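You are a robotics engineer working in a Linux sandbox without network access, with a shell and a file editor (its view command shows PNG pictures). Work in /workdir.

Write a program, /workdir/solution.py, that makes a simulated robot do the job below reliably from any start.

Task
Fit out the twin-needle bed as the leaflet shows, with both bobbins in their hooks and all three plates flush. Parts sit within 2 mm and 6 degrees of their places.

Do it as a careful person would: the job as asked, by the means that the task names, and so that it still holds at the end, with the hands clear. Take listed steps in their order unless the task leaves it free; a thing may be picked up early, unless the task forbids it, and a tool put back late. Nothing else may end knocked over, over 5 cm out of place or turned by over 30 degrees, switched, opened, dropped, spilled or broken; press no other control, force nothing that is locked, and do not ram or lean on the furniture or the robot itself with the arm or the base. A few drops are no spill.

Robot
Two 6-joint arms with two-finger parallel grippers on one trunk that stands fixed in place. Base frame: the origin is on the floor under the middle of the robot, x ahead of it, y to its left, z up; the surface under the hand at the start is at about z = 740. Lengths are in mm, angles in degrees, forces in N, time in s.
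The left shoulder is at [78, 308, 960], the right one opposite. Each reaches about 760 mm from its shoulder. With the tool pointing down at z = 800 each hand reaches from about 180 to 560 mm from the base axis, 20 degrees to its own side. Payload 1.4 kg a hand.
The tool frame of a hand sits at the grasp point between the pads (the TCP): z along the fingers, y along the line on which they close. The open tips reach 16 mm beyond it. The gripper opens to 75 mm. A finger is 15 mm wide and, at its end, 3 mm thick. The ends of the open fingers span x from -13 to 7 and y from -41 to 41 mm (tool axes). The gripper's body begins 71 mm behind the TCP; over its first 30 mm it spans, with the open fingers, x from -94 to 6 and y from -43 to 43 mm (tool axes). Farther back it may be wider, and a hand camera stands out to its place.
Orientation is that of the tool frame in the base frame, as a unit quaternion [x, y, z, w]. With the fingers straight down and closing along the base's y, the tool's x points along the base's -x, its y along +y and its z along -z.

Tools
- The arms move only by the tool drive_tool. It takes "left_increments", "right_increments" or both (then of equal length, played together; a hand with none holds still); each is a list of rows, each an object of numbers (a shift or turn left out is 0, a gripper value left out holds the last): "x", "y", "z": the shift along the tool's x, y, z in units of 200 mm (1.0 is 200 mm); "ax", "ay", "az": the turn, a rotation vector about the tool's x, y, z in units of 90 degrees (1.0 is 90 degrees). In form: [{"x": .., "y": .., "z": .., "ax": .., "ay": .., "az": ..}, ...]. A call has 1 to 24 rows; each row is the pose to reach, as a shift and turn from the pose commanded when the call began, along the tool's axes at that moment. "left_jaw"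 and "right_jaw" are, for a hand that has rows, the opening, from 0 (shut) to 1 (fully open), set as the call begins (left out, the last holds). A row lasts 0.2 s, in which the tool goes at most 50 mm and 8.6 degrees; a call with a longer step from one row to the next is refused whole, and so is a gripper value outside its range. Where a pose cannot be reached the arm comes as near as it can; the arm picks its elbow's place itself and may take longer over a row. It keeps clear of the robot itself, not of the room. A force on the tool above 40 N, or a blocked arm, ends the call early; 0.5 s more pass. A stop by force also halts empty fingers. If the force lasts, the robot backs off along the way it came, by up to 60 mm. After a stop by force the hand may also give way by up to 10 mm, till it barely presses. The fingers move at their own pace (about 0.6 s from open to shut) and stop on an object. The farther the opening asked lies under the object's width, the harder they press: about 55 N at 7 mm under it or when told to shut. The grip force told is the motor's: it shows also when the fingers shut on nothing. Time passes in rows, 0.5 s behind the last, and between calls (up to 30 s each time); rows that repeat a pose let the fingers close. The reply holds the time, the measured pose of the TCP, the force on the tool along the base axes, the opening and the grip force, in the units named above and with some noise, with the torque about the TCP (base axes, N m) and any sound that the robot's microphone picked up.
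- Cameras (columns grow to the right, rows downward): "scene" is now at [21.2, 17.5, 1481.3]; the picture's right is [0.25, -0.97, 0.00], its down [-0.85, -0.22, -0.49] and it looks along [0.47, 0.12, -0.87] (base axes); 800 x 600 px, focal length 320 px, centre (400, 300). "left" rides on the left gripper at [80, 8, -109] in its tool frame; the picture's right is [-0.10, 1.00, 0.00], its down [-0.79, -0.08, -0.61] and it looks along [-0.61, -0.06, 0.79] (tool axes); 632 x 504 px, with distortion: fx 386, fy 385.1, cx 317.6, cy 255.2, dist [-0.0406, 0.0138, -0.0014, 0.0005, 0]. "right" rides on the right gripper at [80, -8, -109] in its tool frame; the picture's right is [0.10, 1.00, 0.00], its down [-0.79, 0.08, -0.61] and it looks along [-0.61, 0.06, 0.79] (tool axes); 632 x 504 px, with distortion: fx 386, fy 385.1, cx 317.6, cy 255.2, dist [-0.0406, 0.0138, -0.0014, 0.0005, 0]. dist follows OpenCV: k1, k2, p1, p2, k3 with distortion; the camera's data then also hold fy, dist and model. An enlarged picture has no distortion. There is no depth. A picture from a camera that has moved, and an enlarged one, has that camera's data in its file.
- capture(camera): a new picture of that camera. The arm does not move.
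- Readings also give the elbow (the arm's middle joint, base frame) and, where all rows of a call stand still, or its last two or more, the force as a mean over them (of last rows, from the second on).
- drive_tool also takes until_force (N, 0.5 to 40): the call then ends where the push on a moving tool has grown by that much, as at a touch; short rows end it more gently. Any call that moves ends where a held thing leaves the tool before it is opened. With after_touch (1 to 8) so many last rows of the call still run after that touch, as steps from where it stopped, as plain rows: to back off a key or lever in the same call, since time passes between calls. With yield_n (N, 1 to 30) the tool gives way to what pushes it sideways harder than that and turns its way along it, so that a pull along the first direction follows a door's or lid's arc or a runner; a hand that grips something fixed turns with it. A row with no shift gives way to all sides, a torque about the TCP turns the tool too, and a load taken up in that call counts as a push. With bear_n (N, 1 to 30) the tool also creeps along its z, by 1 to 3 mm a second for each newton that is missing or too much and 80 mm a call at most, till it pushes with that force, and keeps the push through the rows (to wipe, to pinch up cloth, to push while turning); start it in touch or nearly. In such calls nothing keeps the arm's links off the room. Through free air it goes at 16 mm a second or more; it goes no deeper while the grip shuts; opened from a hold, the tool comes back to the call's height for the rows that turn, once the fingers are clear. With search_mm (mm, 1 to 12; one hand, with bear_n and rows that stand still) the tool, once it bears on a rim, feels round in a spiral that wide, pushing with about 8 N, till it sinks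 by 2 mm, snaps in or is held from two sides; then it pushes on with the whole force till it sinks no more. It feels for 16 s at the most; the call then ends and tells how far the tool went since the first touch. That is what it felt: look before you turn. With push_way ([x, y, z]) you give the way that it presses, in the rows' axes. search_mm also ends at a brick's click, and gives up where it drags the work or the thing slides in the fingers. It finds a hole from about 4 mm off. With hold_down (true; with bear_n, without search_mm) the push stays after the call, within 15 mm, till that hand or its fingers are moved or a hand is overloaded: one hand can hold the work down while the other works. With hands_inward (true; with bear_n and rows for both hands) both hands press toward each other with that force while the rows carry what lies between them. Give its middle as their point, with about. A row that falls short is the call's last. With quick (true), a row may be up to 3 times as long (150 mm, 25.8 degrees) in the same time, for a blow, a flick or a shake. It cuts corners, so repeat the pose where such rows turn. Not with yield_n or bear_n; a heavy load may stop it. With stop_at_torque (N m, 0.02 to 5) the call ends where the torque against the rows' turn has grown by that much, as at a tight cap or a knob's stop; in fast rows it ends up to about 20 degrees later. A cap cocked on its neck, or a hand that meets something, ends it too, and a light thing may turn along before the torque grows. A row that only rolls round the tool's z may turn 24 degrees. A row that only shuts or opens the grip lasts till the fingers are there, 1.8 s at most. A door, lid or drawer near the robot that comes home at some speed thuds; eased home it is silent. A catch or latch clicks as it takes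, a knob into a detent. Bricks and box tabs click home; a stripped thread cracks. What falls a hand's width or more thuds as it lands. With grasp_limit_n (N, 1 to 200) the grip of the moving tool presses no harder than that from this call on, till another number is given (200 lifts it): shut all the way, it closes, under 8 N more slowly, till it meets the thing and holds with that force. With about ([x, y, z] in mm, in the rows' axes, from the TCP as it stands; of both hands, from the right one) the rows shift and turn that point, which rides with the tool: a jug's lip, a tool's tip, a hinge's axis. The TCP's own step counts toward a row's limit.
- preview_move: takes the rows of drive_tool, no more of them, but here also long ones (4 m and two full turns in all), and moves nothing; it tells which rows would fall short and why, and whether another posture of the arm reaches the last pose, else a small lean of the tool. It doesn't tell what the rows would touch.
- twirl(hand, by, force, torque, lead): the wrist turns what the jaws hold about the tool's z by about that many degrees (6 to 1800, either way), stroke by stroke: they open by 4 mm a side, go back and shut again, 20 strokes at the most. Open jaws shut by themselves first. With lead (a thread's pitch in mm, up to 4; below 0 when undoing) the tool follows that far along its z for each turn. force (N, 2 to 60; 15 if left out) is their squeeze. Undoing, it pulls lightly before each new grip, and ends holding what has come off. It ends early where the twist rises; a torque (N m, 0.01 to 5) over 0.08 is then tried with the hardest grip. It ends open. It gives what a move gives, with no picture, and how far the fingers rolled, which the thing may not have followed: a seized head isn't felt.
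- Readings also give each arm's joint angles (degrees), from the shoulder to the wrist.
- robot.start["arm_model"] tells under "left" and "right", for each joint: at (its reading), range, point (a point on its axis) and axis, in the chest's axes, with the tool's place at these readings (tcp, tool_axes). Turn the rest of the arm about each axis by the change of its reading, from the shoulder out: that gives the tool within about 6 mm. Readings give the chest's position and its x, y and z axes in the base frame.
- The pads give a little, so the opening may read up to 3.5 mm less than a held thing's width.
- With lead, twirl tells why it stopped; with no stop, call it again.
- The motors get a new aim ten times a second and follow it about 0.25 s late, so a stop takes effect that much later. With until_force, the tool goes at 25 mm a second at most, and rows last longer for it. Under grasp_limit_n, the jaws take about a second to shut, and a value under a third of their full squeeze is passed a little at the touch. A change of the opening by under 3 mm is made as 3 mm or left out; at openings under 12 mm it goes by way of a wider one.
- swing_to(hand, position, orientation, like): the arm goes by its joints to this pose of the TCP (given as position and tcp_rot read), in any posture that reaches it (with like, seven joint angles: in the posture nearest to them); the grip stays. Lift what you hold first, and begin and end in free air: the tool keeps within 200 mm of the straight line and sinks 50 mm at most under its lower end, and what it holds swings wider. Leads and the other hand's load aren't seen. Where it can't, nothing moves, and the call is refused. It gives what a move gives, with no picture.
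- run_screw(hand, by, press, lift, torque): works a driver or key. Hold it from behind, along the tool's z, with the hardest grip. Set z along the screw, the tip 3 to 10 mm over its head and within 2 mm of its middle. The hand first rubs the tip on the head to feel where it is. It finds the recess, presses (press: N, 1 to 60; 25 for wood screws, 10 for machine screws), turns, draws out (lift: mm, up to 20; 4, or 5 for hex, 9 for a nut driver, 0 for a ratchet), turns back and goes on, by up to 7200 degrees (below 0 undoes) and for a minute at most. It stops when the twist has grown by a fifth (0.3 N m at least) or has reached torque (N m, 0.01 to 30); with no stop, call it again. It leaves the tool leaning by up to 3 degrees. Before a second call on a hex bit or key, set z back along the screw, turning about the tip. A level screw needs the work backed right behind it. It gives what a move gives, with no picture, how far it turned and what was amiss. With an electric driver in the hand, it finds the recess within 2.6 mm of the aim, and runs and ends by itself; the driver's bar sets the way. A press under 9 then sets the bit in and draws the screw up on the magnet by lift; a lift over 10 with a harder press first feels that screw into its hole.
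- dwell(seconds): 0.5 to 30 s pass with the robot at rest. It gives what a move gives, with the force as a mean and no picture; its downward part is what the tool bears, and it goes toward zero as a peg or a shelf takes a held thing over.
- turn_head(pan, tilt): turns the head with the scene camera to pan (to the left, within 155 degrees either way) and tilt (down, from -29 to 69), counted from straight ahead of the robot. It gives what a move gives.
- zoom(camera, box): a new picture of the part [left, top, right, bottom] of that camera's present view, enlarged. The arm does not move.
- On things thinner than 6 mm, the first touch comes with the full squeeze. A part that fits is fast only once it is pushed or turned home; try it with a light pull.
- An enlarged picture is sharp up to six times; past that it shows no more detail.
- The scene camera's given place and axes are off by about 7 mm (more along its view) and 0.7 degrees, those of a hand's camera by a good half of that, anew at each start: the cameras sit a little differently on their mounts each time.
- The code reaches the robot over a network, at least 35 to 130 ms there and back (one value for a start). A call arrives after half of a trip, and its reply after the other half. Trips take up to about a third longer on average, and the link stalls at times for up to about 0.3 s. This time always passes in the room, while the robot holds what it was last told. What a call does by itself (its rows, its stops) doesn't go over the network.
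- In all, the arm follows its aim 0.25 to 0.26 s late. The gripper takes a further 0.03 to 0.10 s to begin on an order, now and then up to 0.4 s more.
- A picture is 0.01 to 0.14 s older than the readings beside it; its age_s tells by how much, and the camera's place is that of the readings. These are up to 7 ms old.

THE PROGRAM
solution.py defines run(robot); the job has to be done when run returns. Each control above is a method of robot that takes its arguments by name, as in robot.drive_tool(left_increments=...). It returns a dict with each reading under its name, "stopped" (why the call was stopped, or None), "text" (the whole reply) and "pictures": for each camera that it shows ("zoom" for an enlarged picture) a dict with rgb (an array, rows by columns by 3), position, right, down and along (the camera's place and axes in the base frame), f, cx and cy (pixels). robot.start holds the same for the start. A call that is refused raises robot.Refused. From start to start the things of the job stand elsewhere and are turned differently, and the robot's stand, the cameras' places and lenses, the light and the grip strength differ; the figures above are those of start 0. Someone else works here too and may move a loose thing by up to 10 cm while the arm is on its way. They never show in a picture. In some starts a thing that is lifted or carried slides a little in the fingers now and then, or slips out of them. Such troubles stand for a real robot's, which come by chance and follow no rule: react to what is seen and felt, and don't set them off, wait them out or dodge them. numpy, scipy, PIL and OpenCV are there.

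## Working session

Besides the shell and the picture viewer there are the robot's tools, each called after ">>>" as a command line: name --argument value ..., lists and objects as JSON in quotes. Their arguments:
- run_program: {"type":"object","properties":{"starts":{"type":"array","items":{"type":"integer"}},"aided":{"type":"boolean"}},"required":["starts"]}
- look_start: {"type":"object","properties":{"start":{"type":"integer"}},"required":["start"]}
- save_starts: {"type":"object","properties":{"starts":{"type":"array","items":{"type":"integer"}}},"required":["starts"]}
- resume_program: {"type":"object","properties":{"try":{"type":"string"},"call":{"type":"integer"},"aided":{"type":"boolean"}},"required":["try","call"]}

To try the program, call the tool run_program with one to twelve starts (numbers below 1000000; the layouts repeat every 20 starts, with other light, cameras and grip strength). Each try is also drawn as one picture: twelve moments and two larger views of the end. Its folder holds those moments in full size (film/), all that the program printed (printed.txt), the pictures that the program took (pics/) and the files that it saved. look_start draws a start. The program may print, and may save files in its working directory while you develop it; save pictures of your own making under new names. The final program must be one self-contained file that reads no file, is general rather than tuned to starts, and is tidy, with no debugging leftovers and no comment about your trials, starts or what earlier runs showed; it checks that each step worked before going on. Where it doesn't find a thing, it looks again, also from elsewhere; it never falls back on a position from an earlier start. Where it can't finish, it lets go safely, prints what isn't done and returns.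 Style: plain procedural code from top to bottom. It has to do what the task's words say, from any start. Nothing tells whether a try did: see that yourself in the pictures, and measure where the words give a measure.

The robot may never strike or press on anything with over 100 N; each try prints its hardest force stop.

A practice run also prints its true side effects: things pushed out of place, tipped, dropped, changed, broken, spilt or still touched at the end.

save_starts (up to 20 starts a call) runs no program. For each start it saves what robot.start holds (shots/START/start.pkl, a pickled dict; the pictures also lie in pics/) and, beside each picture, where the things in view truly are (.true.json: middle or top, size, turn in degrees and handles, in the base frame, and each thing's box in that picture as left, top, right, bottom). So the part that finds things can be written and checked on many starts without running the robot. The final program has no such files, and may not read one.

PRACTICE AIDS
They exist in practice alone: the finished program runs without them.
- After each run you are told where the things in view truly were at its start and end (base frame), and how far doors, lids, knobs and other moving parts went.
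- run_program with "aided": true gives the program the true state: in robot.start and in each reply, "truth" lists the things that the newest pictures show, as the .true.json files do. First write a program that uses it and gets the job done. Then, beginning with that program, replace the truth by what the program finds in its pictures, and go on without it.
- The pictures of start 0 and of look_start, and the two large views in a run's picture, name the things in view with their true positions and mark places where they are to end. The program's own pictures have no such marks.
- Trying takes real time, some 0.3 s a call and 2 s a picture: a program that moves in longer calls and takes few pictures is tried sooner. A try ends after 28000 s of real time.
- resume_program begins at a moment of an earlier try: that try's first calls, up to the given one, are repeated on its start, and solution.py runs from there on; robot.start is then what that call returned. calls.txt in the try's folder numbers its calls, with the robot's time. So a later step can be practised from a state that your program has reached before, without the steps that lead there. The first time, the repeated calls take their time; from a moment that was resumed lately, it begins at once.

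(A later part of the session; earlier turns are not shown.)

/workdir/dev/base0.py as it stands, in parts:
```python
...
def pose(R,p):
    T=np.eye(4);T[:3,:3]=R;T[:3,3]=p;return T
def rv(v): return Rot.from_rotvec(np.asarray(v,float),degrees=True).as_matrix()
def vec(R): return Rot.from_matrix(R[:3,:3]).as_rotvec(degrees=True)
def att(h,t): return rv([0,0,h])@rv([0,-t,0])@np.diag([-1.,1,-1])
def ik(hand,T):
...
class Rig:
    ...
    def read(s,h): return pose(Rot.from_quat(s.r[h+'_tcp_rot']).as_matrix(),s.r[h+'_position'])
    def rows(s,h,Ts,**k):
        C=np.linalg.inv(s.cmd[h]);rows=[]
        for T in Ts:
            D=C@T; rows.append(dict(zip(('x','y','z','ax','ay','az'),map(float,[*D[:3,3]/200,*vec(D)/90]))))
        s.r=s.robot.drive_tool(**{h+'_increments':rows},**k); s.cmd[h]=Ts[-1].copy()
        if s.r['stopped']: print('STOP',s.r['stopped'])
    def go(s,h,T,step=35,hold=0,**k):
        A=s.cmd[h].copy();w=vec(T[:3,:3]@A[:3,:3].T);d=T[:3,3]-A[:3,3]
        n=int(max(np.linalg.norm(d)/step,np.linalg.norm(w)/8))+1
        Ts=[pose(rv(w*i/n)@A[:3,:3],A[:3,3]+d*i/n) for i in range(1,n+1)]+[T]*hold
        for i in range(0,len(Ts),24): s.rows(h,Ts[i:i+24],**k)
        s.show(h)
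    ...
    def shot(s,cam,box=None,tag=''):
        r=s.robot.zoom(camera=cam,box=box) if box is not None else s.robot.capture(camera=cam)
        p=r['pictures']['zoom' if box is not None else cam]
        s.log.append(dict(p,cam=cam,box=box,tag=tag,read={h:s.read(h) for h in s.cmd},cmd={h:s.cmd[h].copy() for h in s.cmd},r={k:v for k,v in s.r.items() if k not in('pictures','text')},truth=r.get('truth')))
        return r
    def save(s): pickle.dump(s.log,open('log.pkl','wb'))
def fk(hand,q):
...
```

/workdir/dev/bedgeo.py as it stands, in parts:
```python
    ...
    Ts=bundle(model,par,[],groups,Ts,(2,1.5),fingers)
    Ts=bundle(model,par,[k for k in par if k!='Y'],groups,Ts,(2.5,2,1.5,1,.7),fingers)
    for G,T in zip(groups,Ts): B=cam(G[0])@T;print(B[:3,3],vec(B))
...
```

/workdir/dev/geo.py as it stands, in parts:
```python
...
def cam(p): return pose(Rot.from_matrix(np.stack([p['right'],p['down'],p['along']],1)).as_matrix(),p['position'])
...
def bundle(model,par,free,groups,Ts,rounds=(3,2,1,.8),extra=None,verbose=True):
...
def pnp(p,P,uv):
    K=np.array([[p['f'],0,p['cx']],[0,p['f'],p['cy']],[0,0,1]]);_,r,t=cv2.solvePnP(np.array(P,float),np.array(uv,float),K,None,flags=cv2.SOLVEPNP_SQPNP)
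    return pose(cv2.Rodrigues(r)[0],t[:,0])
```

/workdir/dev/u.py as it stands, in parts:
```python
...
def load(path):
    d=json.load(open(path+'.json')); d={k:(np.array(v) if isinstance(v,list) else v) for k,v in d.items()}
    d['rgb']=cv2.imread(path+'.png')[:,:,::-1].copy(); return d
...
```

View /workdir/tmp/a.png

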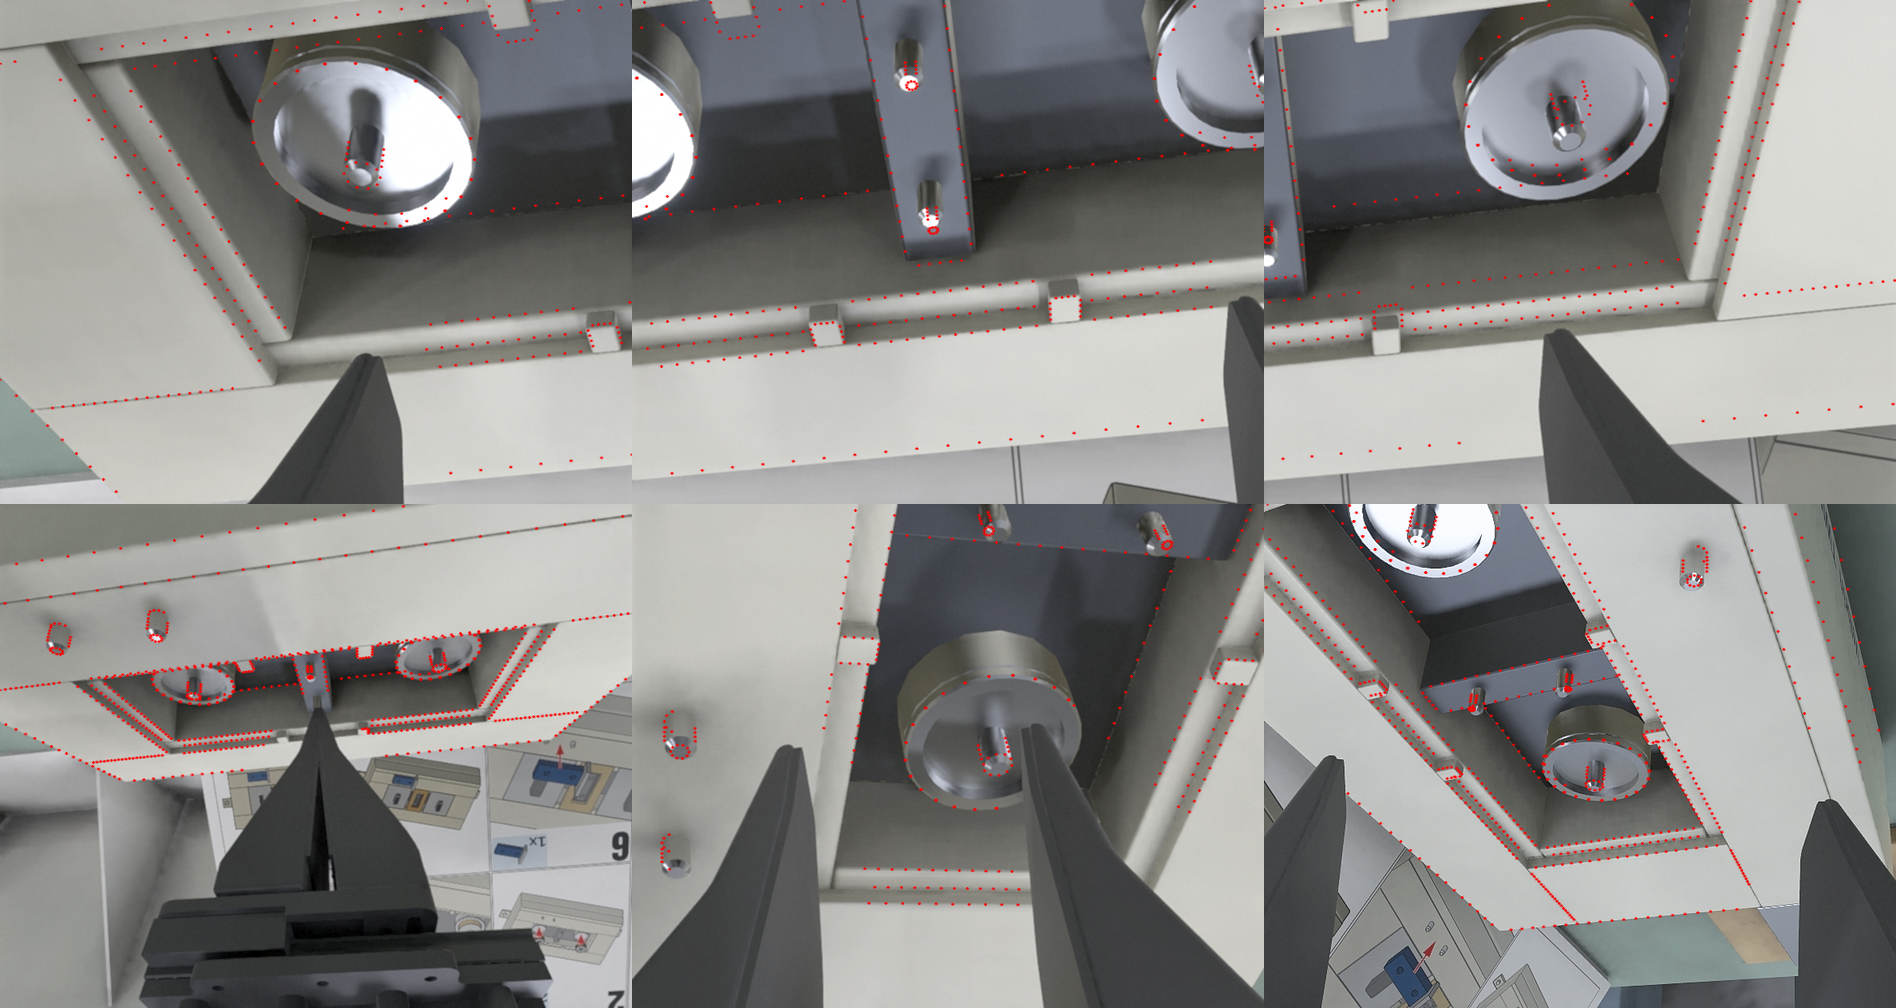

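```bash
cd /workdir/dev; sed -i 's/^    C=\[\[/    X=[[-59,-36,7],[-59,-64,7],[70,-125,0]];C=[[/; s/(2.5,2,1.5,1,.7)/(1.5,1.2,1,.8,.7,.6)/' bedgeo.py; python3 bedgeo.py
```

```text
med 0.6403436122167143 5320 {}
med 0.4025287148470155 5323 {'a': 35.64, 'b': 79.37, 'la': 29.07, 'lb': 74.23, 'ld': 4.23, 'xf': -79.93, 'xb': 69.88, 'gr': -70.09, 's0': 17.42, 's1': 22.35, 'sx': 28.96, 'bw': 5.71, 'bz': -11.03, 'fz': -29.56, 'hy': 52.01, 'hx': 0.02, 'hr': 16.73, 'hi': 13.59, 'hz': -15.81, 'hf': -18.78, 'hp': -10.69, 'hpr': 2.68, 'dx': 13.42, 'dz': -3.81, 'dr': 1.62, 'gx': -58.97, 'gy0': -35.92, 'gy1': -63.97, 'gz': 7.04, 'gpr': 2.47, 'H': 57.0, 'sa': 35.42, 't1': 2.68, 't2': 1.36, 't3': 1.4}
[540.38 113.71 794.32] [-0.31  4.17  1.65]
[542.78 114.22 794.  ] [-0.6   4.83  1.92]
[549.3  113.22 790.16] [-0.84  3.53  1.29]
[542.23 117.93 792.31] [0.23 4.83 1.73]
[539.9  105.34 789.45] [-0.59  3.5   0.56]
[550.88 113.44 792.27] [-0.04  0.01 -0.04]
```

View /workdir/tmp/a.png

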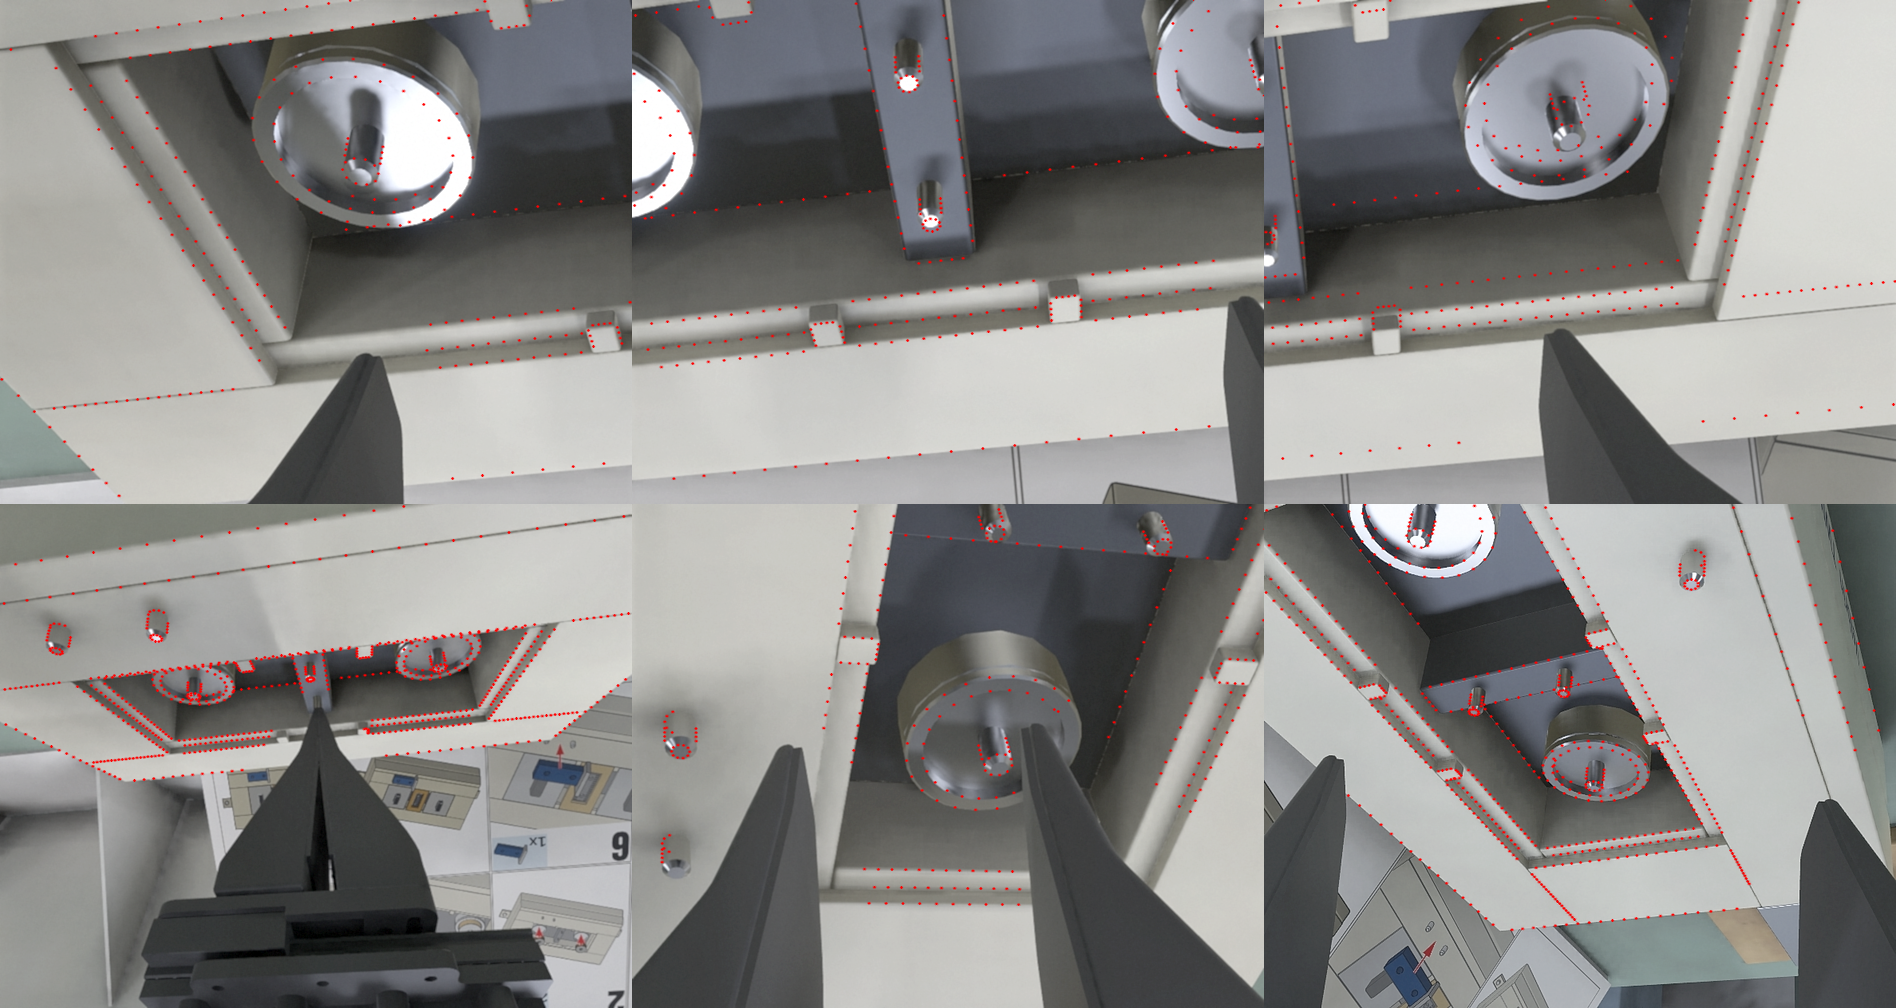

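```bash
cd /workdir/dev; cat > t1.py <<'EOF'
from bedgeo import *
from base0 import ik,fk
par,_=pickle.load(open('bed.pkl','rb'))
rec=pickle.load(open('../runs/004_start0/rec.pkl','rb'))
L=pickle.load(open('../runs/004_start0/log.pkl','rb'))
C=[[-35.4,-80,0],[-35.4,80,0],[35.4,80,0],[35.4,-80,0],[-59,-36,7],[-59,-64,7]]
T=pnp(L[0],C,[(88,112),(539,43),(497,185),(167,221),(177,46),(88,61)])
Bw=pose(np.eye(3),[549,112,794]);prev=None
for p in L:
    if prev is not None: T=np.linalg.inv(cam(p))@prev
    T=bundle(model,par,[],[[p]],[T],(1.5,1,.8),fingers,False)[0];prev=cam(p)@T
    X=pose(rv([-28.48,-31.41,91.78]),[80.3,7.1,-109.1])
    H=Bw@np.linalg.inv(T)@np.linalg.inv(X);r=rec[p['tag']]
    J=np.array(r['r']['left_joint angles'])[[0,1,3,4,5,6]]*[-1,1,1,1,1,-1]+[0,0,0.04,13.76,-90,0]
    print(p['tag'],H[:3,3],H[:3,3]-r['T'][:3,3],vec(H@np.linalg.inv(r['T'])),ik('left',H)[0]-J, J-rec[0]['q'])
EOF
python3 t1.py
```

```text
0 [517.63 114.65 879.85] [-1.07 -1.95  3.15] [ 0.65 -4.05 -1.43] [-0.94 -3.25  5.82 -6.14  1.68  1.4 ] [ 0.28 -1.83  2.22  0.79 -1.12  0.87]
3 [520.37 115.19 882.64] [-1.23 -2.11  3.44] [ 0.66 -4.05 -1.47] [-0.94 -3.35  5.87 -6.25  1.73  1.4 ] [ 0.28 -1.73  1.72  0.89 -0.62  0.87]
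6 [522.48 116.54 884.8 ] [-1.72 -2.36  3.6 ] [ 0.29 -3.85 -1.82] [-0.81 -3.49  6.2  -6.49  1.16  1.73] [ 0.48 -1.83  1.42  0.79 -0.42  0.97]
9 [522.82 116.25 885.06] [-1.88 -4.75  3.66] [ 0.51 -4.03 -1.66] [-1.24 -3.25  5.76 -6.12  1.62  1.3 ] [ 0.58 -1.83  1.42  0.79  0.18  0.97]
12 [523.33 117.62 885.23] [-1.97 -4.98  3.73] [ 0.5  -3.96 -1.55] [-1.25 -3.24  5.74 -6.1   1.61  1.21] [ 0.58 -1.83  1.42  0.79  0.68  1.17]
15 [523.5  122.   884.93] [-2.   -5.    3.63] [ 0.53 -3.8  -1.56] [-1.26 -3.24  5.75 -6.18  1.59  1.26] [ 0.88 -1.83  1.42  1.19  1.18  1.37]
18 [523.4  125.44 884.71] [-2.   -4.96  3.51] [ 0.44 -3.8  -1.55] [-1.3  -3.24  5.67 -6.11  1.6   1.18] [ 1.08 -1.83  1.52  1.39  1.68  1.87]
21 [520.55 130.21 882.65] [-1.85 -5.19  3.25] [ 0.5  -3.89 -1.6 ] [-1.28 -3.24  5.68 -6.14  1.63  1.24] [ 1.28 -1.83  1.72  2.19  1.98  2.37]
24 [520.79 133.02 882.4 ] [-1.61 -4.78  3.1 ] [ 0.57 -3.95 -1.59] [-1.18 -3.22  5.66 -6.14  1.63  1.2 ] [ 1.48 -1.83  1.72  2.39  1.98  2.57]
27 [520.79 133.01 882.4 ] [-1.81 -4.39  3.  ] [ 0.58 -3.95 -1.59] [-1.18 -3.22  5.76 -6.15  1.63  1.2 ] [ 1.48 -1.83  1.62  2.39  1.98  2.57]
30 [520.41 131.85 883.45] [-1.39 -3.45  4.35] [ 0.81 -3.53 -1.14] [-1.17 -2.91  4.9  -5.15  1.94  0.96] [ 1.28 -1.83  1.62  2.39  1.88  2.47]
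33 [520.78 132.93 882.4 ] [-0.62 -1.57  3.2 ] [ 0.59 -3.85 -1.34] [-0.88 -3.23  5.77 -6.15  1.72  1.37] [ 1.18 -1.83  1.62  2.39  1.88  2.27]
36 [521.18 130.29 882.77] [-0.72 -1.51  3.47] [ 0.76 -3.91 -1.24] [-0.91 -3.24  5.79 -6.16  1.84  1.41] [ 0.98 -1.83  1.62  2.09  1.78  1.77]
39 [521.31 127.56 883.74] [-0.89 -1.24  3.44] [ 0.75 -3.89 -1.33] [-0.96 -3.35  5.93 -6.19  1.83  1.33] [ 0.78 -1.73  1.32  2.09  1.78  1.37]
42 [523.72 124.39 884.7 ] [-0.58 -1.01  3.6 ] [ 0.75 -4.   -1.26] [-0.9  -3.33  5.77 -6.23  1.99  1.4 ] [ 0.68 -1.73  1.42  1.39  1.18  0.97]
45 [523.19 119.47 883.11] [-0.81 -1.13  3.71] [ 0.86 -3.93 -1.19] [-0.91 -3.3   5.89 -6.22  2.03  1.44] [ 0.28 -1.53  1.32  0.99  0.78  0.67]
48 [524.56 115.25 882.47] [-0.64 -1.05  3.57] [ 0.76 -4.12 -1.22] [-0.96 -3.31  5.84 -6.25  1.96  1.46] [ 0.18 -1.13  0.92  0.79  0.28  0.17]
51 [527.65 110.69 881.97] [-0.55 -1.11  3.97] [ 0.89 -4.   -1.25] [-0.94 -3.21  5.83 -6.12  2.    1.45] [-0.02 -0.93  0.82 -0.41 -0.12 -0.23]
54 [526.89 106.4  880.25] [-0.91 -1.    3.85] [ 0.9  -4.05 -1.13] [-0.92 -3.23  5.84 -6.19  2.06  1.42] [-0.32 -0.63  0.72 -0.51 -0.62 -0.83]
57 [529.02 100.92 881.04] [-0.68 -0.88  4.24] [ 0.88 -4.06 -1.16] [-0.92 -3.24  5.77 -6.13  2.09  1.39] [-0.62 -0.13 -0.08 -0.61 -1.02 -1.33]
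60 [531.25  96.05 881.87] [-0.85 -0.95  4.07] [ 0.86 -4.08 -1.09] [-0.98 -3.25  5.82 -6.14  2.14  1.39] [-0.82  0.17 -0.58 -1.11 -1.42 -1.43]
63 [532.26  90.33 880.84] [-0.84 -1.17  4.14] [ 0.86 -4.09 -1.1 ] [-0.95 -3.27  5.78 -6.15  2.12  1.38] [-1.22  0.47 -0.58 -1.91 -1.72 -2.13]
66 [533.94  85.78 881.96] [-0.76 -1.22  4.36] [ 0.84 -4.15 -1.16] [-0.96 -3.21  5.78 -6.17  2.14  1.47] [-1.42  0.47 -0.68 -2.61 -2.12 -2.73]
69 [534.37  85.23 882.12] [-0.93 -1.37  4.22] [ 0.79 -4.07 -1.02] [-0.96 -3.24  5.86 -6.19  2.16  1.41] [-1.42  0.57 -0.88 -2.61 -2.22 -2.73]
72 [534.37  85.22 882.13] [-1.43 -2.68  4.23] [ 0.71 -4.08 -1.16] [-1.06 -3.24  5.76 -6.19  2.06  1.31] [-1.32  0.57 -0.78 -2.61 -2.12 -2.63]
75 [534.37  85.22 882.13] [-2.03 -3.88  4.23] [ 0.64 -4.08 -1.3 ] [-1.17 -3.24  5.76 -6.19  1.96  1.31] [-1.22  0.57 -0.78 -2.61 -2.02 -2.63]
78 [534.39  85.57 882.11] [-2.31 -4.93  4.11] [ 0.54 -3.98 -1.51] [-1.25 -3.24  5.77 -6.1   1.82  1.33] [-1.12  0.57 -0.78 -2.71 -1.92 -2.23]
81 [532.96  86.52 881.39] [-2.44 -5.38  4.09] [ 0.49 -3.98 -1.54] [-1.36 -3.23  5.75 -6.18  1.87  1.25] [-1.02  0.57 -0.78 -2.21 -1.92 -1.83]
84 [533.48  89.58 881.14] [-2.32 -5.42  4.04] [ 0.52 -3.94 -1.52] [-1.26 -3.13  5.63 -6.09  1.74  1.24] [-0.82  0.47 -0.68 -2.11 -1.82 -1.33]
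87 [531.57  94.49 879.79] [-2.43 -5.41  3.69] [ 0.51 -3.92 -1.49] [-1.28 -3.13  5.65 -6.12  1.78  1.27] [-0.62  0.47 -0.68 -1.21 -1.32 -0.83]
90 [531.56 100.03 878.1 ] [-2.04 -5.27  3.7 ] [ 0.51 -3.88 -1.47] [-1.25 -3.13  5.63 -6.15  1.73  1.25] [-0.32  0.47 -0.38 -1.01 -0.62 -0.53]
93 [530.23 105.35 876.05] [-1.77 -5.15  3.35] [ 0.5  -3.86 -1.63] [-1.26 -3.15  5.71 -6.12  1.62  1.26] [ 0.08  0.47 -0.18 -0.61 -0.42  0.17]
96 [528.52 109.69 874.13] [-1.88 -5.11  3.13] [ 0.54 -3.87 -1.56] [-1.29 -3.16  5.79 -6.21  1.6   1.25] [ 0.28  0.47  0.02 -0.11  0.08  0.67]
99 [526.44 115.08 872.61] [-1.86 -5.12  3.01] [ 0.52 -3.81 -1.62] [-1.28 -3.14  5.75 -6.13  1.7   1.26] [0.58 0.47 0.12 0.69 0.38 0.97]
102 [524.55 119.98 869.1 ] [-1.65 -5.12  2.8 ] [ 0.46 -3.91 -1.71] [-1.25 -3.03  5.7  -6.14  1.64  1.21] [0.78 0.37 0.82 0.69 0.88 1.57]
105 [521.82 125.35 868.48] [-1.48 -5.05  2.18] [ 0.54 -3.77 -1.7 ] [-1.26 -3.12  5.63 -6.21  1.68  1.19] [1.08 0.17 1.32 1.39 1.18 1.97]
108 [520.66 129.64 868.33] [-1.44 -5.36  2.43] [ 0.58 -3.88 -1.7 ] [-1.28 -3.08  5.64 -6.19  1.64  1.17] [1.38 0.07 1.32 1.99 1.48 2.47]
```

```bash
cd /workdir/dev; cat >> base0.py <<'EOF'
def joints(r,h):
    J=np.array(r[h+'_joint angles'])[[0,1,3,4,5,6]]
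    return J*[-1,1,1,1,1,-1]+[0,0,.04,13.76,-90,0] if h=='left' else J*[1,1,1,1,-1,1]+[0,0,.04,13.76,90,0]
EOF
python3 - <<'EOF'
from base0 import *
rec=pickle.load(open('../runs/004_start0/rec.pkl','rb'))
Q=np.array([r['q'] for r in rec]);J=np.array([joints(r['r'],'left') for r in rec])
for j in range(6): print(j+1,' '.join('%d'%round(10*v) for v in np.diff(J[:,j])))
EOF
cat base0.py > ../solution.py; cat >> ../solution.py <<'EOF'
def run(robot):
    g=Rig(robot);h='left';rec=[]
    T=pose(att(0,28),[530,112,875]);g.go(h,T)
    q0=ik(h,T)[0]
    def step(qs,tag):
        g.rows(h,[fk(h,q) for q in qs])
        rec.append(dict(tag=tag,q=qs[-1].copy(),T=g.read(h),r={k:v for k,v in g.r.items() if k not in('pictures','text')}))
    for k in range(6): step([q0]*5,'still')
    for k in range(10): step([q0+.01*(-1)**k],'tiny')
    rng=np.random.default_rng(0)
    D=np.array([.45,1.8,1.1,1.2,1.1,.8])
    for name,a0,a1,rep in(('A',1.5,0.3,1),('B',2.5,0.5,1),('C',1.5,0.5,2),('D',4,0.5,1)):
        for k in range(8):
            q=q0+rng.uniform(-1.5,1.5,6);n=22//rep
            qs=[q+D*a*(-1)**i for i,a in enumerate(np.linspace(a0,a1,n)) for _ in range(rep)]
            sg=np.array([1,1,-1,-1,-1,1]);qs=[q+(x-q)*sg for x in qs]
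            try: step(qs+[q,q],name)
            except robot.Refused as e: print(e)
    pickle.dump(rec,open('rec.pkl','wb'))
EOF
```

```text
1 0 0 0 1 0 1 0 1 0 0 0 0 2 0 1 2 0 0 0 0 2 2 1 -1 0 0 0 -2 1 -1 0 0 -1 0 -2 0 0 0 -2 0 -1 0 -2 0 -2 0 -1 0 -1 -1 0 -2 -1 0 -2 0 -1 -1 0 -1 -1 -3 0 0 -1 -1 0 0 0 1 0 0 0 1 0 1 0 0 0 1 0 1 1 0 1 1 0 2 1 0 2 0 2 0 2 0 0 0 3 0 2 0 0 2 1 1 1 1 0 0 0 0 0 0 0 0 0 0
2 0 0 1 -1 1 -1 0 0 0 0 0 0 0 0 0 0 0 0 0 0 0 0 0 0 0 0 0 0 0 0 1 0 -1 0 0 0 1 0 0 0 0 0 1 0 1 3 1 0 1 1 0 2 0 1 2 3 0 3 0 0 0 3 0 0 1 -1 1 0 0 0 0 0 0 0 0 0 0 0 0 -1 1 -1 0 0 0 0 0 0 0 0 0 0 0 0 0 0 0 0 0 0 0 -1 1 -1 -2 -1 0 0 -1 0 0 0 0 0 0 0 0 0
3 -1 -2 -2 0 -2 -1 0 0 0 0 0 0 0 0 0 0 0 1 0 1 1 0 0 0 -1 0 0 0 0 0 0 -1 1 0 0 0 0 -2 -1 0 0 1 -1 0 0 -1 -3 0 0 -1 0 0 0 -1 -4 -4 0 -5 0 0 0 0 0 -1 -1 1 -1 0 -1 0 0 1 0 0 0 0 0 0 0 0 0 0 1 0 0 0 0 0 0 3 2 -1 1 0 2 0 0 0 1 2 1 4 0 0 5 0 -1 1 0 0 0 0 0 0 0 0 0 0
4 0 0 1 -1 1 -1 0 0 0 0 0 0 0 3 1 0 2 0 0 0 8 1 0 1 0 0 0 0 0 0 0 0 0 0 -1 -2 0 0 0 -1 -1 -5 -1 -3 0 -1 0 -1 -7 -2 -3 0 -1 0 0 0 -1 0 -5 0 -4 -1 -3 0 -2 -5 0 0 0 0 0 0 0 0 0 0 0 -1 4 0 1 0 0 1 4 1 4 0 2 0 2 2 0 2 1 2 7 2 -1 0 0 0 6 1 0 0 6 0 1 0 0 0 0 0 0 0 0 0
5 2 0 3 1 0 1 4 1 1 3 2 0 0 4 1 0 4 1 2 0 1 0 0 0 0 0 0 0 -1 0 0 0 0 0 0 -1 -1 0 1 -5 -1 0 0 -3 -1 -1 0 -4 -1 1 -4 0 -1 -4 0 -1 -3 0 -3 -1 0 0 -3 -1 -2 -1 -1 0 0 0 1 0 1 0 0 0 1 0 0 0 0 0 1 0 3 0 2 0 0 7 0 1 1 3 0 2 2 1 0 3 1 1 3 0 0 2 1 0 6 0 0 0 0 0 0 0 0 0
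6 0 0 0 0 1 0 0 0 0 0 0 2 1 1 0 4 1 0 3 2 0 2 0 0 0 0 0 -1 0 0 0 0 -2 -1 0 -4 -1 -1 -2 -1 -1 -2 -2 0 -1 -2 -2 -1 -1 -2 -1 -1 -4 -1 -1 -3 -1 -1 0 0 -4 -3 0 -1 0 -5 0 0 0 0 1 0 0 0 0 1 2 1 1 0 3 2 3 0 0 1 4 2 0 1 3 3 1 0 1 4 0 0 3 1 2 3 0 0 4 0 3 2 0 0 0 0 0 0 0 0 0 0
```

>>> run_program --starts '[0,1]' --aided true

```text
start 0: the program ran to its end; ended at 107 s after 49 calls; force stops 0; side effects: none; picture: runs/005_start0/film.png
truly, at the start (base frame, mm): topstitch bobbin middle [446.0, -135.0, 762.0], turned -98.0 degrees; hook cover middle [406.0, 342.0, 765.0], turned 3.0 degrees; topstitch bobbin middle [506.0, -142.0, 762.0], turned -98.0 degrees; hook cover middle [506.0, 347.0, 765.0], turned 3.0 degrees; twin feed dog middle [387.0, -127.0, 762.0], turned -8.0 degrees; brass throat plate middle [316.0, 338.0, 759.0], turned 3.0 degrees; edge guide middle [322.0, -117.0, 758.0], turned -98.0 degrees; plate board middle [416.0, 343.0, 748.0], turned -87.0 degrees; bobbin board middle [411.0, -130.0, 750.0], turned -98.0 degrees
truly, at the end (base frame, mm): topstitch bobbin middle [446.0, -135.0, 762.0], turned -98.0 degrees; hook cover middle [406.0, 342.0, 765.0], turned 3.0 degrees; topstitch bobbin middle [506.0, -142.0, 762.0], turned -98.0 degrees; hook cover middle [506.0, 347.0, 765.0], turned 3.0 degrees; twin feed dog middle [387.0, -127.0, 762.0], turned -8.0 degrees; brass throat plate middle [316.0, 338.0, 759.0], turned 3.0 degrees; edge guide middle [322.0, -117.0, 758.0], turned -98.0 degrees; leaflet middle [749.0, 220.0, 873.0], turned -90.0 degrees; plate board middle [416.0, 343.0, 748.0], turned -87.0 degrees; bobbin board middle [411.0, -130.0, 750.0], turned -98.0 degrees; leaflet middle [781.0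, -220.0, 873.0], turned 90.0 degrees; blue kit box lid flap middle [929.0, 0.0, 741.0], turned to 0.0 degrees (shut 90.0, open 0.0)
truly, parts that move: blue kit box lid flap turns from 90 (shut) to 0 (open) degrees: 0 at the start, 0 to 0 on the way, 0 at the end
left t 3.1 cmd [530. 112. 875.] err [-11.6   3.1   1.7] [-0.31  1.87 -1.14] F [-3.4, 1.8, -0.5] q [23.4, 38.7, 0.0, 77.2, 39.5, 99.4, 20.3] []
row 2 steps farther than a row can; nothing moved
row 2 steps farther than a row can; nothing moved
row 2 steps farther than a row can; nothing moved
row 2 steps farther than a row can; nothing moved
row 2 steps farther than a row can; nothing moved
row 2 steps farther than a row can; nothing moved
row 2 steps farther than a row can; nothing moved
row 2 steps farther than a row can; nothing moved
row 1 steps farther than a row can; nothing moved
row 1 steps farther than a row can; nothing moved
row 2 steps farther than a row can; nothing moved
row 1 steps farther than a row can; nothing moved
row 2 steps farther than a row can; nothing moved
row 1 steps farther than a row can; nothing moved
row 2 steps farther than a row can; nothing moved
row 1 steps farther than a row can; nothing moved

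start 1: the program ran to its end; ended at 107 s after 49 calls; force stops 0; side effects: none; picture: runs/005_start1/film.png
truly, at the start (base frame, mm): topstitch bobbin middle [497.0, -155.0, 762.0], turned -104.0 degrees; hook cover middle [465.0, 282.0, 765.0], turned -1.0 degrees; topstitch bobbin middle [555.0, -170.0, 762.0], turned -104.0 degrees; hook cover middle [565.0, 280.0, 765.0], turned -1.0 degrees; twin feed dog middle [439.0, -140.0, 762.0], turned -14.0 degrees; brass throat plate middle [375.0, 284.0, 759.0], turned -1.0 degrees; edge guide middle [376.0, -124.0, 758.0], turned -104.0 degrees; bobbin board middle [463.0, -146.0, 750.0], turned -104.0 degrees; plate board middle [475.0, 282.0, 748.0], turned -91.0 degrees
truly, at the end (base frame, mm): topstitch bobbin middle [497.0, -155.0, 762.0], turned -104.0 degrees; hook cover middle [465.0, 282.0, 765.0], turned -1.0 degrees; topstitch bobbin middle [555.0, -170.0, 762.0], turned -104.0 degrees; hook cover middle [565.0, 280.0, 765.0], turned -1.0 degrees; twin feed dog middle [439.0, -140.0, 762.0], turned -14.0 degrees; brass throat plate middle [375.0, 284.0, 759.0], turned -1.0 degrees; edge guide middle [376.0, -124.0, 758.0], turned -104.0 degrees; plate board middle [475.0, 282.0, 748.0], turned -91.0 degrees; leaflet middle [749.0, 170.0, 873.0], turned -90.0 degrees; bobbin board middle [463.0, -146.0, 750.0], turned -104.0 degrees
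truly, parts that move: blue kit box lid flap turns from 90 (shut) to 0 (open) degrees: 0 at the start, 0 to 0 on the way, 0 at the end
left t 3.0 cmd [530. 112. 875.] err [-9.7  3.1  0.7] [-0.28  1.98 -1.72] F [-3.8, 0.5, -0.6] q [23.2, 39.3, 0.0, 76.5, 39.8, 99.0, 19.6] []
row 2 steps farther than a row can; nothing moved
row 2 steps farther than a row can; nothing moved
row 2 steps farther than a row can; nothing moved
row 2 steps farther than a row can; nothing moved
row 2 steps farther than a row can; nothing moved
row 2 steps farther than a row can; nothing moved
row 2 steps farther than a row can; nothing moved
row 2 steps farther than a row can; nothing moved
row 1 steps farther than a row can; nothing moved
row 1 steps farther than a row can; nothing moved
row 2 steps farther than a row can; nothing moved
row 1 steps farther than a row can; nothing moved
row 2 steps farther than a row can; nothing moved
row 1 steps farther than a row can; nothing moved
row 2 steps farther than a row can; nothing moved
row 1 steps farther than a row can; nothing moved
```

```bash
cd /workdir/dev; ls ../runs; python3 - <<'EOF'
from base0 import *
import glob
for f in sorted(glob.glob('../runs/*/rec.pkl'))[1:]:
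  rec=pickle.load(open(f,'rb'))
  for i,r in enumerate(rec): 
    if i>15 or i%2==0: print(r['tag'],joints(r['r'],'left')-r['q'],r['T'][:3,3]-fk('left',r['q'])[:3,3],r['r']['left_force'])
EOF
```

```text
002_start0
003_start0
004_start0
005_start0
005_start1
still [ 0.28 -1.63  1.92  0.99 -1.32  0.77] [-10.8   3.6   1.9] [-3.2, 2.0, 0.8]
still [ 0.28 -1.63  1.92  0.99 -1.32  0.77] [-10.8   3.6   1.9] [-2.7, 2.2, -0.2]
still [ 0.28 -1.63  1.92  0.99 -1.32  0.77] [-10.8   3.6   1.9] [-2.8, 1.8, -0.5]
tiny [ 0.27 -1.64  1.81  0.98 -1.33  0.76] [-10.75   3.44   2.05] [-3.8, 1.6, -0.9]
tiny [ 0.27 -1.54  1.41  1.08 -1.23  0.76] [-8.75  2.74  3.75] [-3.9, 1.9, -1.2]
tiny [ 0.17 -1.54  1.41  0.98 -1.23  0.76] [-8.85  2.54  3.65] [-3.5, 1.6, -0.1]
tiny [ 0.17 -1.44  1.21  1.08 -1.23  0.76] [-7.75  1.84  4.55] [-4.1, 1.9, -1.3]
tiny [ 0.17 -1.44  1.21  1.08 -1.23  0.76] [-7.75  1.84  4.55] [-4.9, 1.2, -0.2]
A [ 0.07  0.56  0.6   0.25 -0.66 -0.26] [-4.9  -0.07 -8.96] [0.1, -0.4, 0.0]
A [-0.04 -0.52  0.49 -0.41 -0.47  0.37] [-0.44 -1.55  2.43] [0.1, 0.7, 0.1]
A [-0.09  1.17 -0.07  0.57 -0.71 -0.45] [ -4.42  -2.04 -10.18] [2.2, -0.7, -1.0]
A [ 0.18 -0.    0.93  0.02 -0.14 -0.17] [-4.24  2.74 -5.61] [-1.3, 0.8, -0.4]
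A [-0.07  0.12  0.33 -0.45 -0.08  0.02] [-0.21 -1.1  -2.14] [-0.6, 0.2, -1.4]
A [-0.19  0.2   1.21  0.03  0.3   0.34] [-5.83  1.62 -7.71] [-2.2, 0.6, -1.3]
A [ 0.12 -0.4   0.02  0.42  0.16  0.21] [-0.26  1.55  3.25] [0.2, -0.6, 0.1]
A [-0.11  1.15  0.74 -0.38  0.5  -0.4 ] [ -3.2    2.24 -13.03] [0.6, -0.4, -0.8]
C [ 0.03 -0.15  0.45  0.13 -0.06  0.08] [-2.59  1.05 -1.61] [0.1, -0.1, -0.3]
C [ 0.07  0.2   0.32 -0.32 -0.25  0.18] [-0.83  0.94 -3.68] [0.6, -0.9, -0.5]
C [-0.04  0.37 -0.02 -0.09 -0.08  0.13] [-0.46 -0.74 -3.27] [1.5, -1.0, 0.6]
C [ 0.    0.13  0.63 -0.1  -0.05 -0.13] [-3.21  1.06 -5.03] [-0.9, -0.3, -0.8]
C [-0.06  0.28  0.22 -0.39 -0.   -0.15] [-0.4  -0.59 -3.47] [-0.9, 0.2, -0.5]
C [ 0.01  0.29  0.04 -0.07 -0.08  0.11] [ 0.01  0.39 -2.63] [0.6, 1.2, 0.2]
C [-0.05  0.09  0.35 -0.14 -0.08 -0.11] [-1.68 -0.22 -2.94] [0.4, -0.8, 0.2]
C [ 0.1   0.26  0.66 -0.49 -0.07 -0.06] [-1.37  0.89 -5.29] [0.7, 0.5, 0.2]
still [ 0.38 -1.03  0.92  1.39 -1.22  1.17] [-8.   4.1  1.9] [-3.2, 1.6, -0.2]
still [ 0.38 -1.03  0.92  1.39 -1.22  1.17] [-8.   4.1  1.9] [-4.1, 2.9, -0.7]
still [ 0.38 -1.03  0.92  1.39 -1.22  1.17] [-8.   4.1  1.9] [-3.6, 1.2, 0.5]
tiny [ 0.37 -1.04  0.91  1.38 -1.23  1.16] [-7.95  3.94  2.15] [-3.4, 1.8, -0.6]
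tiny [ 0.37 -1.04  0.91  1.28 -1.23  1.16] [-7.55  3.84  2.25] [-1.9, 1.8, -0.4]
tiny [ 0.37 -1.04  0.91  1.28 -1.13  1.06] [-7.45  3.54  2.15] [-1.9, 1.6, 0.2]
tiny [ 0.37 -1.04  0.91  1.28 -1.13  1.06] [-7.45  3.64  2.25] [-4.4, 1.8, 0.3]
tiny [ 0.37 -1.04  0.81  1.28 -1.13  1.06] [-7.25  3.54  2.45] [-4.3, 2.2, 0.4]
A [-0.03  0.26 -0.    0.75 -0.76 -0.06] [-3.7  -0.77 -3.16] [-1.9, 0.6, 0.0]
A [ 0.06 -0.52  0.39 -0.91 -0.57  0.67] [ 2.16 -1.55  3.23] [-1.0, 0.7, -0.7]
A [-0.19  1.47  0.23  0.87 -0.61 -0.35] [ -7.42  -1.04 -14.78] [1.3, -1.3, 0.6]
A [ 0.18  0.3   0.53  0.32 -0.04 -0.37] [-3.34  3.24 -6.51] [-2.1, 0.8, -0.5]
A [-0.37  0.52  0.53 -0.35 -0.08 -0.38] [-3.01 -2.3  -6.44] [-0.4, 1.0, 0.4]
A [-0.29  0.4   0.71  0.23  0.3   0.54] [-5.03  0.92 -7.91] [-2.5, -0.2, -0.8]
A [ 0.22 -0.6   0.22  0.72  0.06  0.41] [-1.86  3.35  3.35] [0.4, 0.7, 0.4]
A [-0.11  0.95 -0.16 -0.58  0.7  -0.4 ] [ 2.2  -0.06 -6.23] [1.2, -1.2, -0.6]
C [ 0.03  0.45  0.15 -0.27 -0.06  0.28] [-0.79  0.75 -4.41] [1.5, -0.9, -0.5]
C [-0.03  0.5   0.22  0.18  0.05 -0.12] [-2.13  1.04 -4.98] [-0.8, 0.7, 0.7]
C [-0.14  0.47  0.18 -0.19 -0.08  0.03] [-0.96 -1.04 -4.67] [2.1, -1.4, 0.6]
C [ 0.1   0.23  0.83 -0.2  -0.05  0.17] [-3.41  2.76 -6.83] [-1.2, 0.1, 0.0]
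C [ 0.14  0.08 -0.18 -0.59 -0.    0.15] [ 3.4  -0.29  1.53] [-0.5, 0.9, -0.4]
C [-0.19  0.19  0.24 -0.37 -0.08 -0.29] [-0.49 -1.81 -2.63] [-0.2, 0.1, -0.8]
C [ 0.05  0.59  0.25 -0.24 -0.18  0.09] [-0.88  0.18 -5.54] [0.5, 0.6, -0.4]
C [-0.1   0.06  0.76 -0.59 -0.07  0.04] [-1.87 -0.41 -3.59] [-1.0, 0.9, -0.1]
```

```bash
cd /workdir/dev; cat base0.py > ../solution.py; cat >> ../solution.py <<'EOF'
def run(robot):
    g=Rig(robot);h='left';rec=[]
    T=pose(att(0,28),[530,112,875]);g.go(h,T)
    q0=ik(h,T)[0]
    def step(qs,tag,pic=True):
        g.rows(h,[fk(h,q) for q in qs])
        rec.append(dict(tag=tag,q=qs[-1].copy(),qs=qs,T=g.read(h),r={k:v for k,v in g.r.items() if k not in('pictures','text')}))
        if pic: g.shot(h,[60,0,560,400],tag=len(rec)-1)
    tiny=lambda q,n:[q+.01*(-1)**k for k in range(n)]
    step([q0],'still')
    for k in range(5): step(tiny(q0,10),'tiny')
    dq=np.array([.06,-.08,.1,.12,-.12,.12]);D=np.array([.45,-1.8,1.1,1.2,-1.1,.8])
    for rep in range(3):
        for a in(0,-1,-2): step(tiny(q0+a*D,4),'back',False)
        for i in range(22): step(tiny(q0+dq*i,1 if rep<2 else 5),'ramp%d'%rep)
    q=joints(g.r,h);step([q],'c')
    for a in np.arange(.8,2.5,.2):
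        for sg in(1,1,-1,-1):
            q=joints(g.r,h);step([q,q+sg*a*D*[1,1,1,1,1,1],q],'pulse%.1f'%(sg*a))
    g.save();pickle.dump(rec,open('rec.pkl','wb'))
EOF
cat > t2.py <<'EOF'
import sys
from bedgeo import *
from base0 import ik,fk,joints
par,_=pickle.load(open('bed.pkl','rb'))
d=sys.argv[1]
rec=pickle.load(open(d+'/rec.pkl','rb'))
L=pickle.load(open(d+'/log.pkl','rb'))
L0=pickle.load(open('../runs/004_start0/log.pkl','rb'))
C=[[-35.4,-80,0],[-35.4,80,0],[35.4,80,0],[35.4,-80,0],[-59,-36,7],[-59,-64,7]]
T=pnp(L0[0],C,[(88,112),(539,43),(497,185),(167,221),(177,46),(88,61)])
T=bundle(model,par,[],[[L0[0]]],[T],(1.5,1,.8),fingers,False)[0]
Bw=pose(np.eye(3),[549,112,794]);prev=cam(L0[0])@T
for p in L:
    T=np.linalg.inv(cam(p))@prev
    T=bundle(model,par,[],[[p]],[T],(2.5,2,1.5,1,.8),fingers,False)[0]
    X=pose(rv([-28.48,-31.41,91.78]),[80.3,7.1,-109.1])
    H=Bw@np.linalg.inv(T)@np.linalg.inv(X);r=rec[p['tag']];r['H']=H;r['v']=ik('left',H)[0];r['J']=joints(r['r'],'left')
pickle.dump(rec,open(d+'/rec2.pkl','wb'))
EOF
```

```text
(no output)
```

>>> run_program --starts '[0]' --aided true

```text
start 0: the program ran to its end; ended at 147 s after 228 calls; force stops 0; side effects: none; picture: runs/006_start0/film.png
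truly, at the start (base frame, mm): topstitch bobbin middle [446.0, -135.0, 762.0], turned -98.0 degrees; hook cover middle [406.0, 342.0, 765.0], turned 3.0 degrees; topstitch bobbin middle [506.0, -142.0, 762.0], turned -98.0 degrees; hook cover middle [506.0, 347.0, 765.0], turned 3.0 degrees; twin feed dog middle [387.0, -127.0, 762.0], turned -8.0 degrees; brass throat plate middle [316.0, 338.0, 759.0], turned 3.0 degrees; edge guide middle [322.0, -117.0, 758.0], turned -98.0 degrees; plate board middle [416.0, 343.0, 748.0], turned -87.0 degrees; bobbin board middle [411.0, -130.0, 750.0], turned -98.0 degrees
truly, at the end (base frame, mm): topstitch bobbin middle [446.0, -135.0, 762.0], turned -98.0 degrees; hook cover middle [406.0, 342.0, 765.0], turned 3.0 degrees; topstitch bobbin middle [506.0, -142.0, 762.0], turned -98.0 degrees; hook cover middle [506.0, 347.0, 765.0], turned 3.0 degrees; twin feed dog middle [387.0, -127.0, 762.0], turned -8.0 degrees; brass throat plate middle [316.0, 338.0, 759.0], turned 3.0 degrees; edge guide middle [322.0, -117.0, 758.0], turned -98.0 degrees; plate board middle [416.0, 343.0, 748.0], turned -87.0 degrees; leaflet middle [749.0, 220.0, 873.0], turned -90.0 degrees; bobbin board middle [411.0, -130.0, 750.0], turned -98.0 degrees
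truly, parts that move: blue kit box lid flap turns from 90 (shut) to 0 (open) degrees: 0 at the start, 0 to 0 on the way, 0 at the end
left t 3.0 cmd [530. 112. 875.] err [-12.6   3.5   0.8] [-0.33  1.87 -1.5 ] F [-3.4, 1.6, -0.6] q [23.3, 38.5, 0.0, 77.7, 39.2, 99.0, 19.9] []
```

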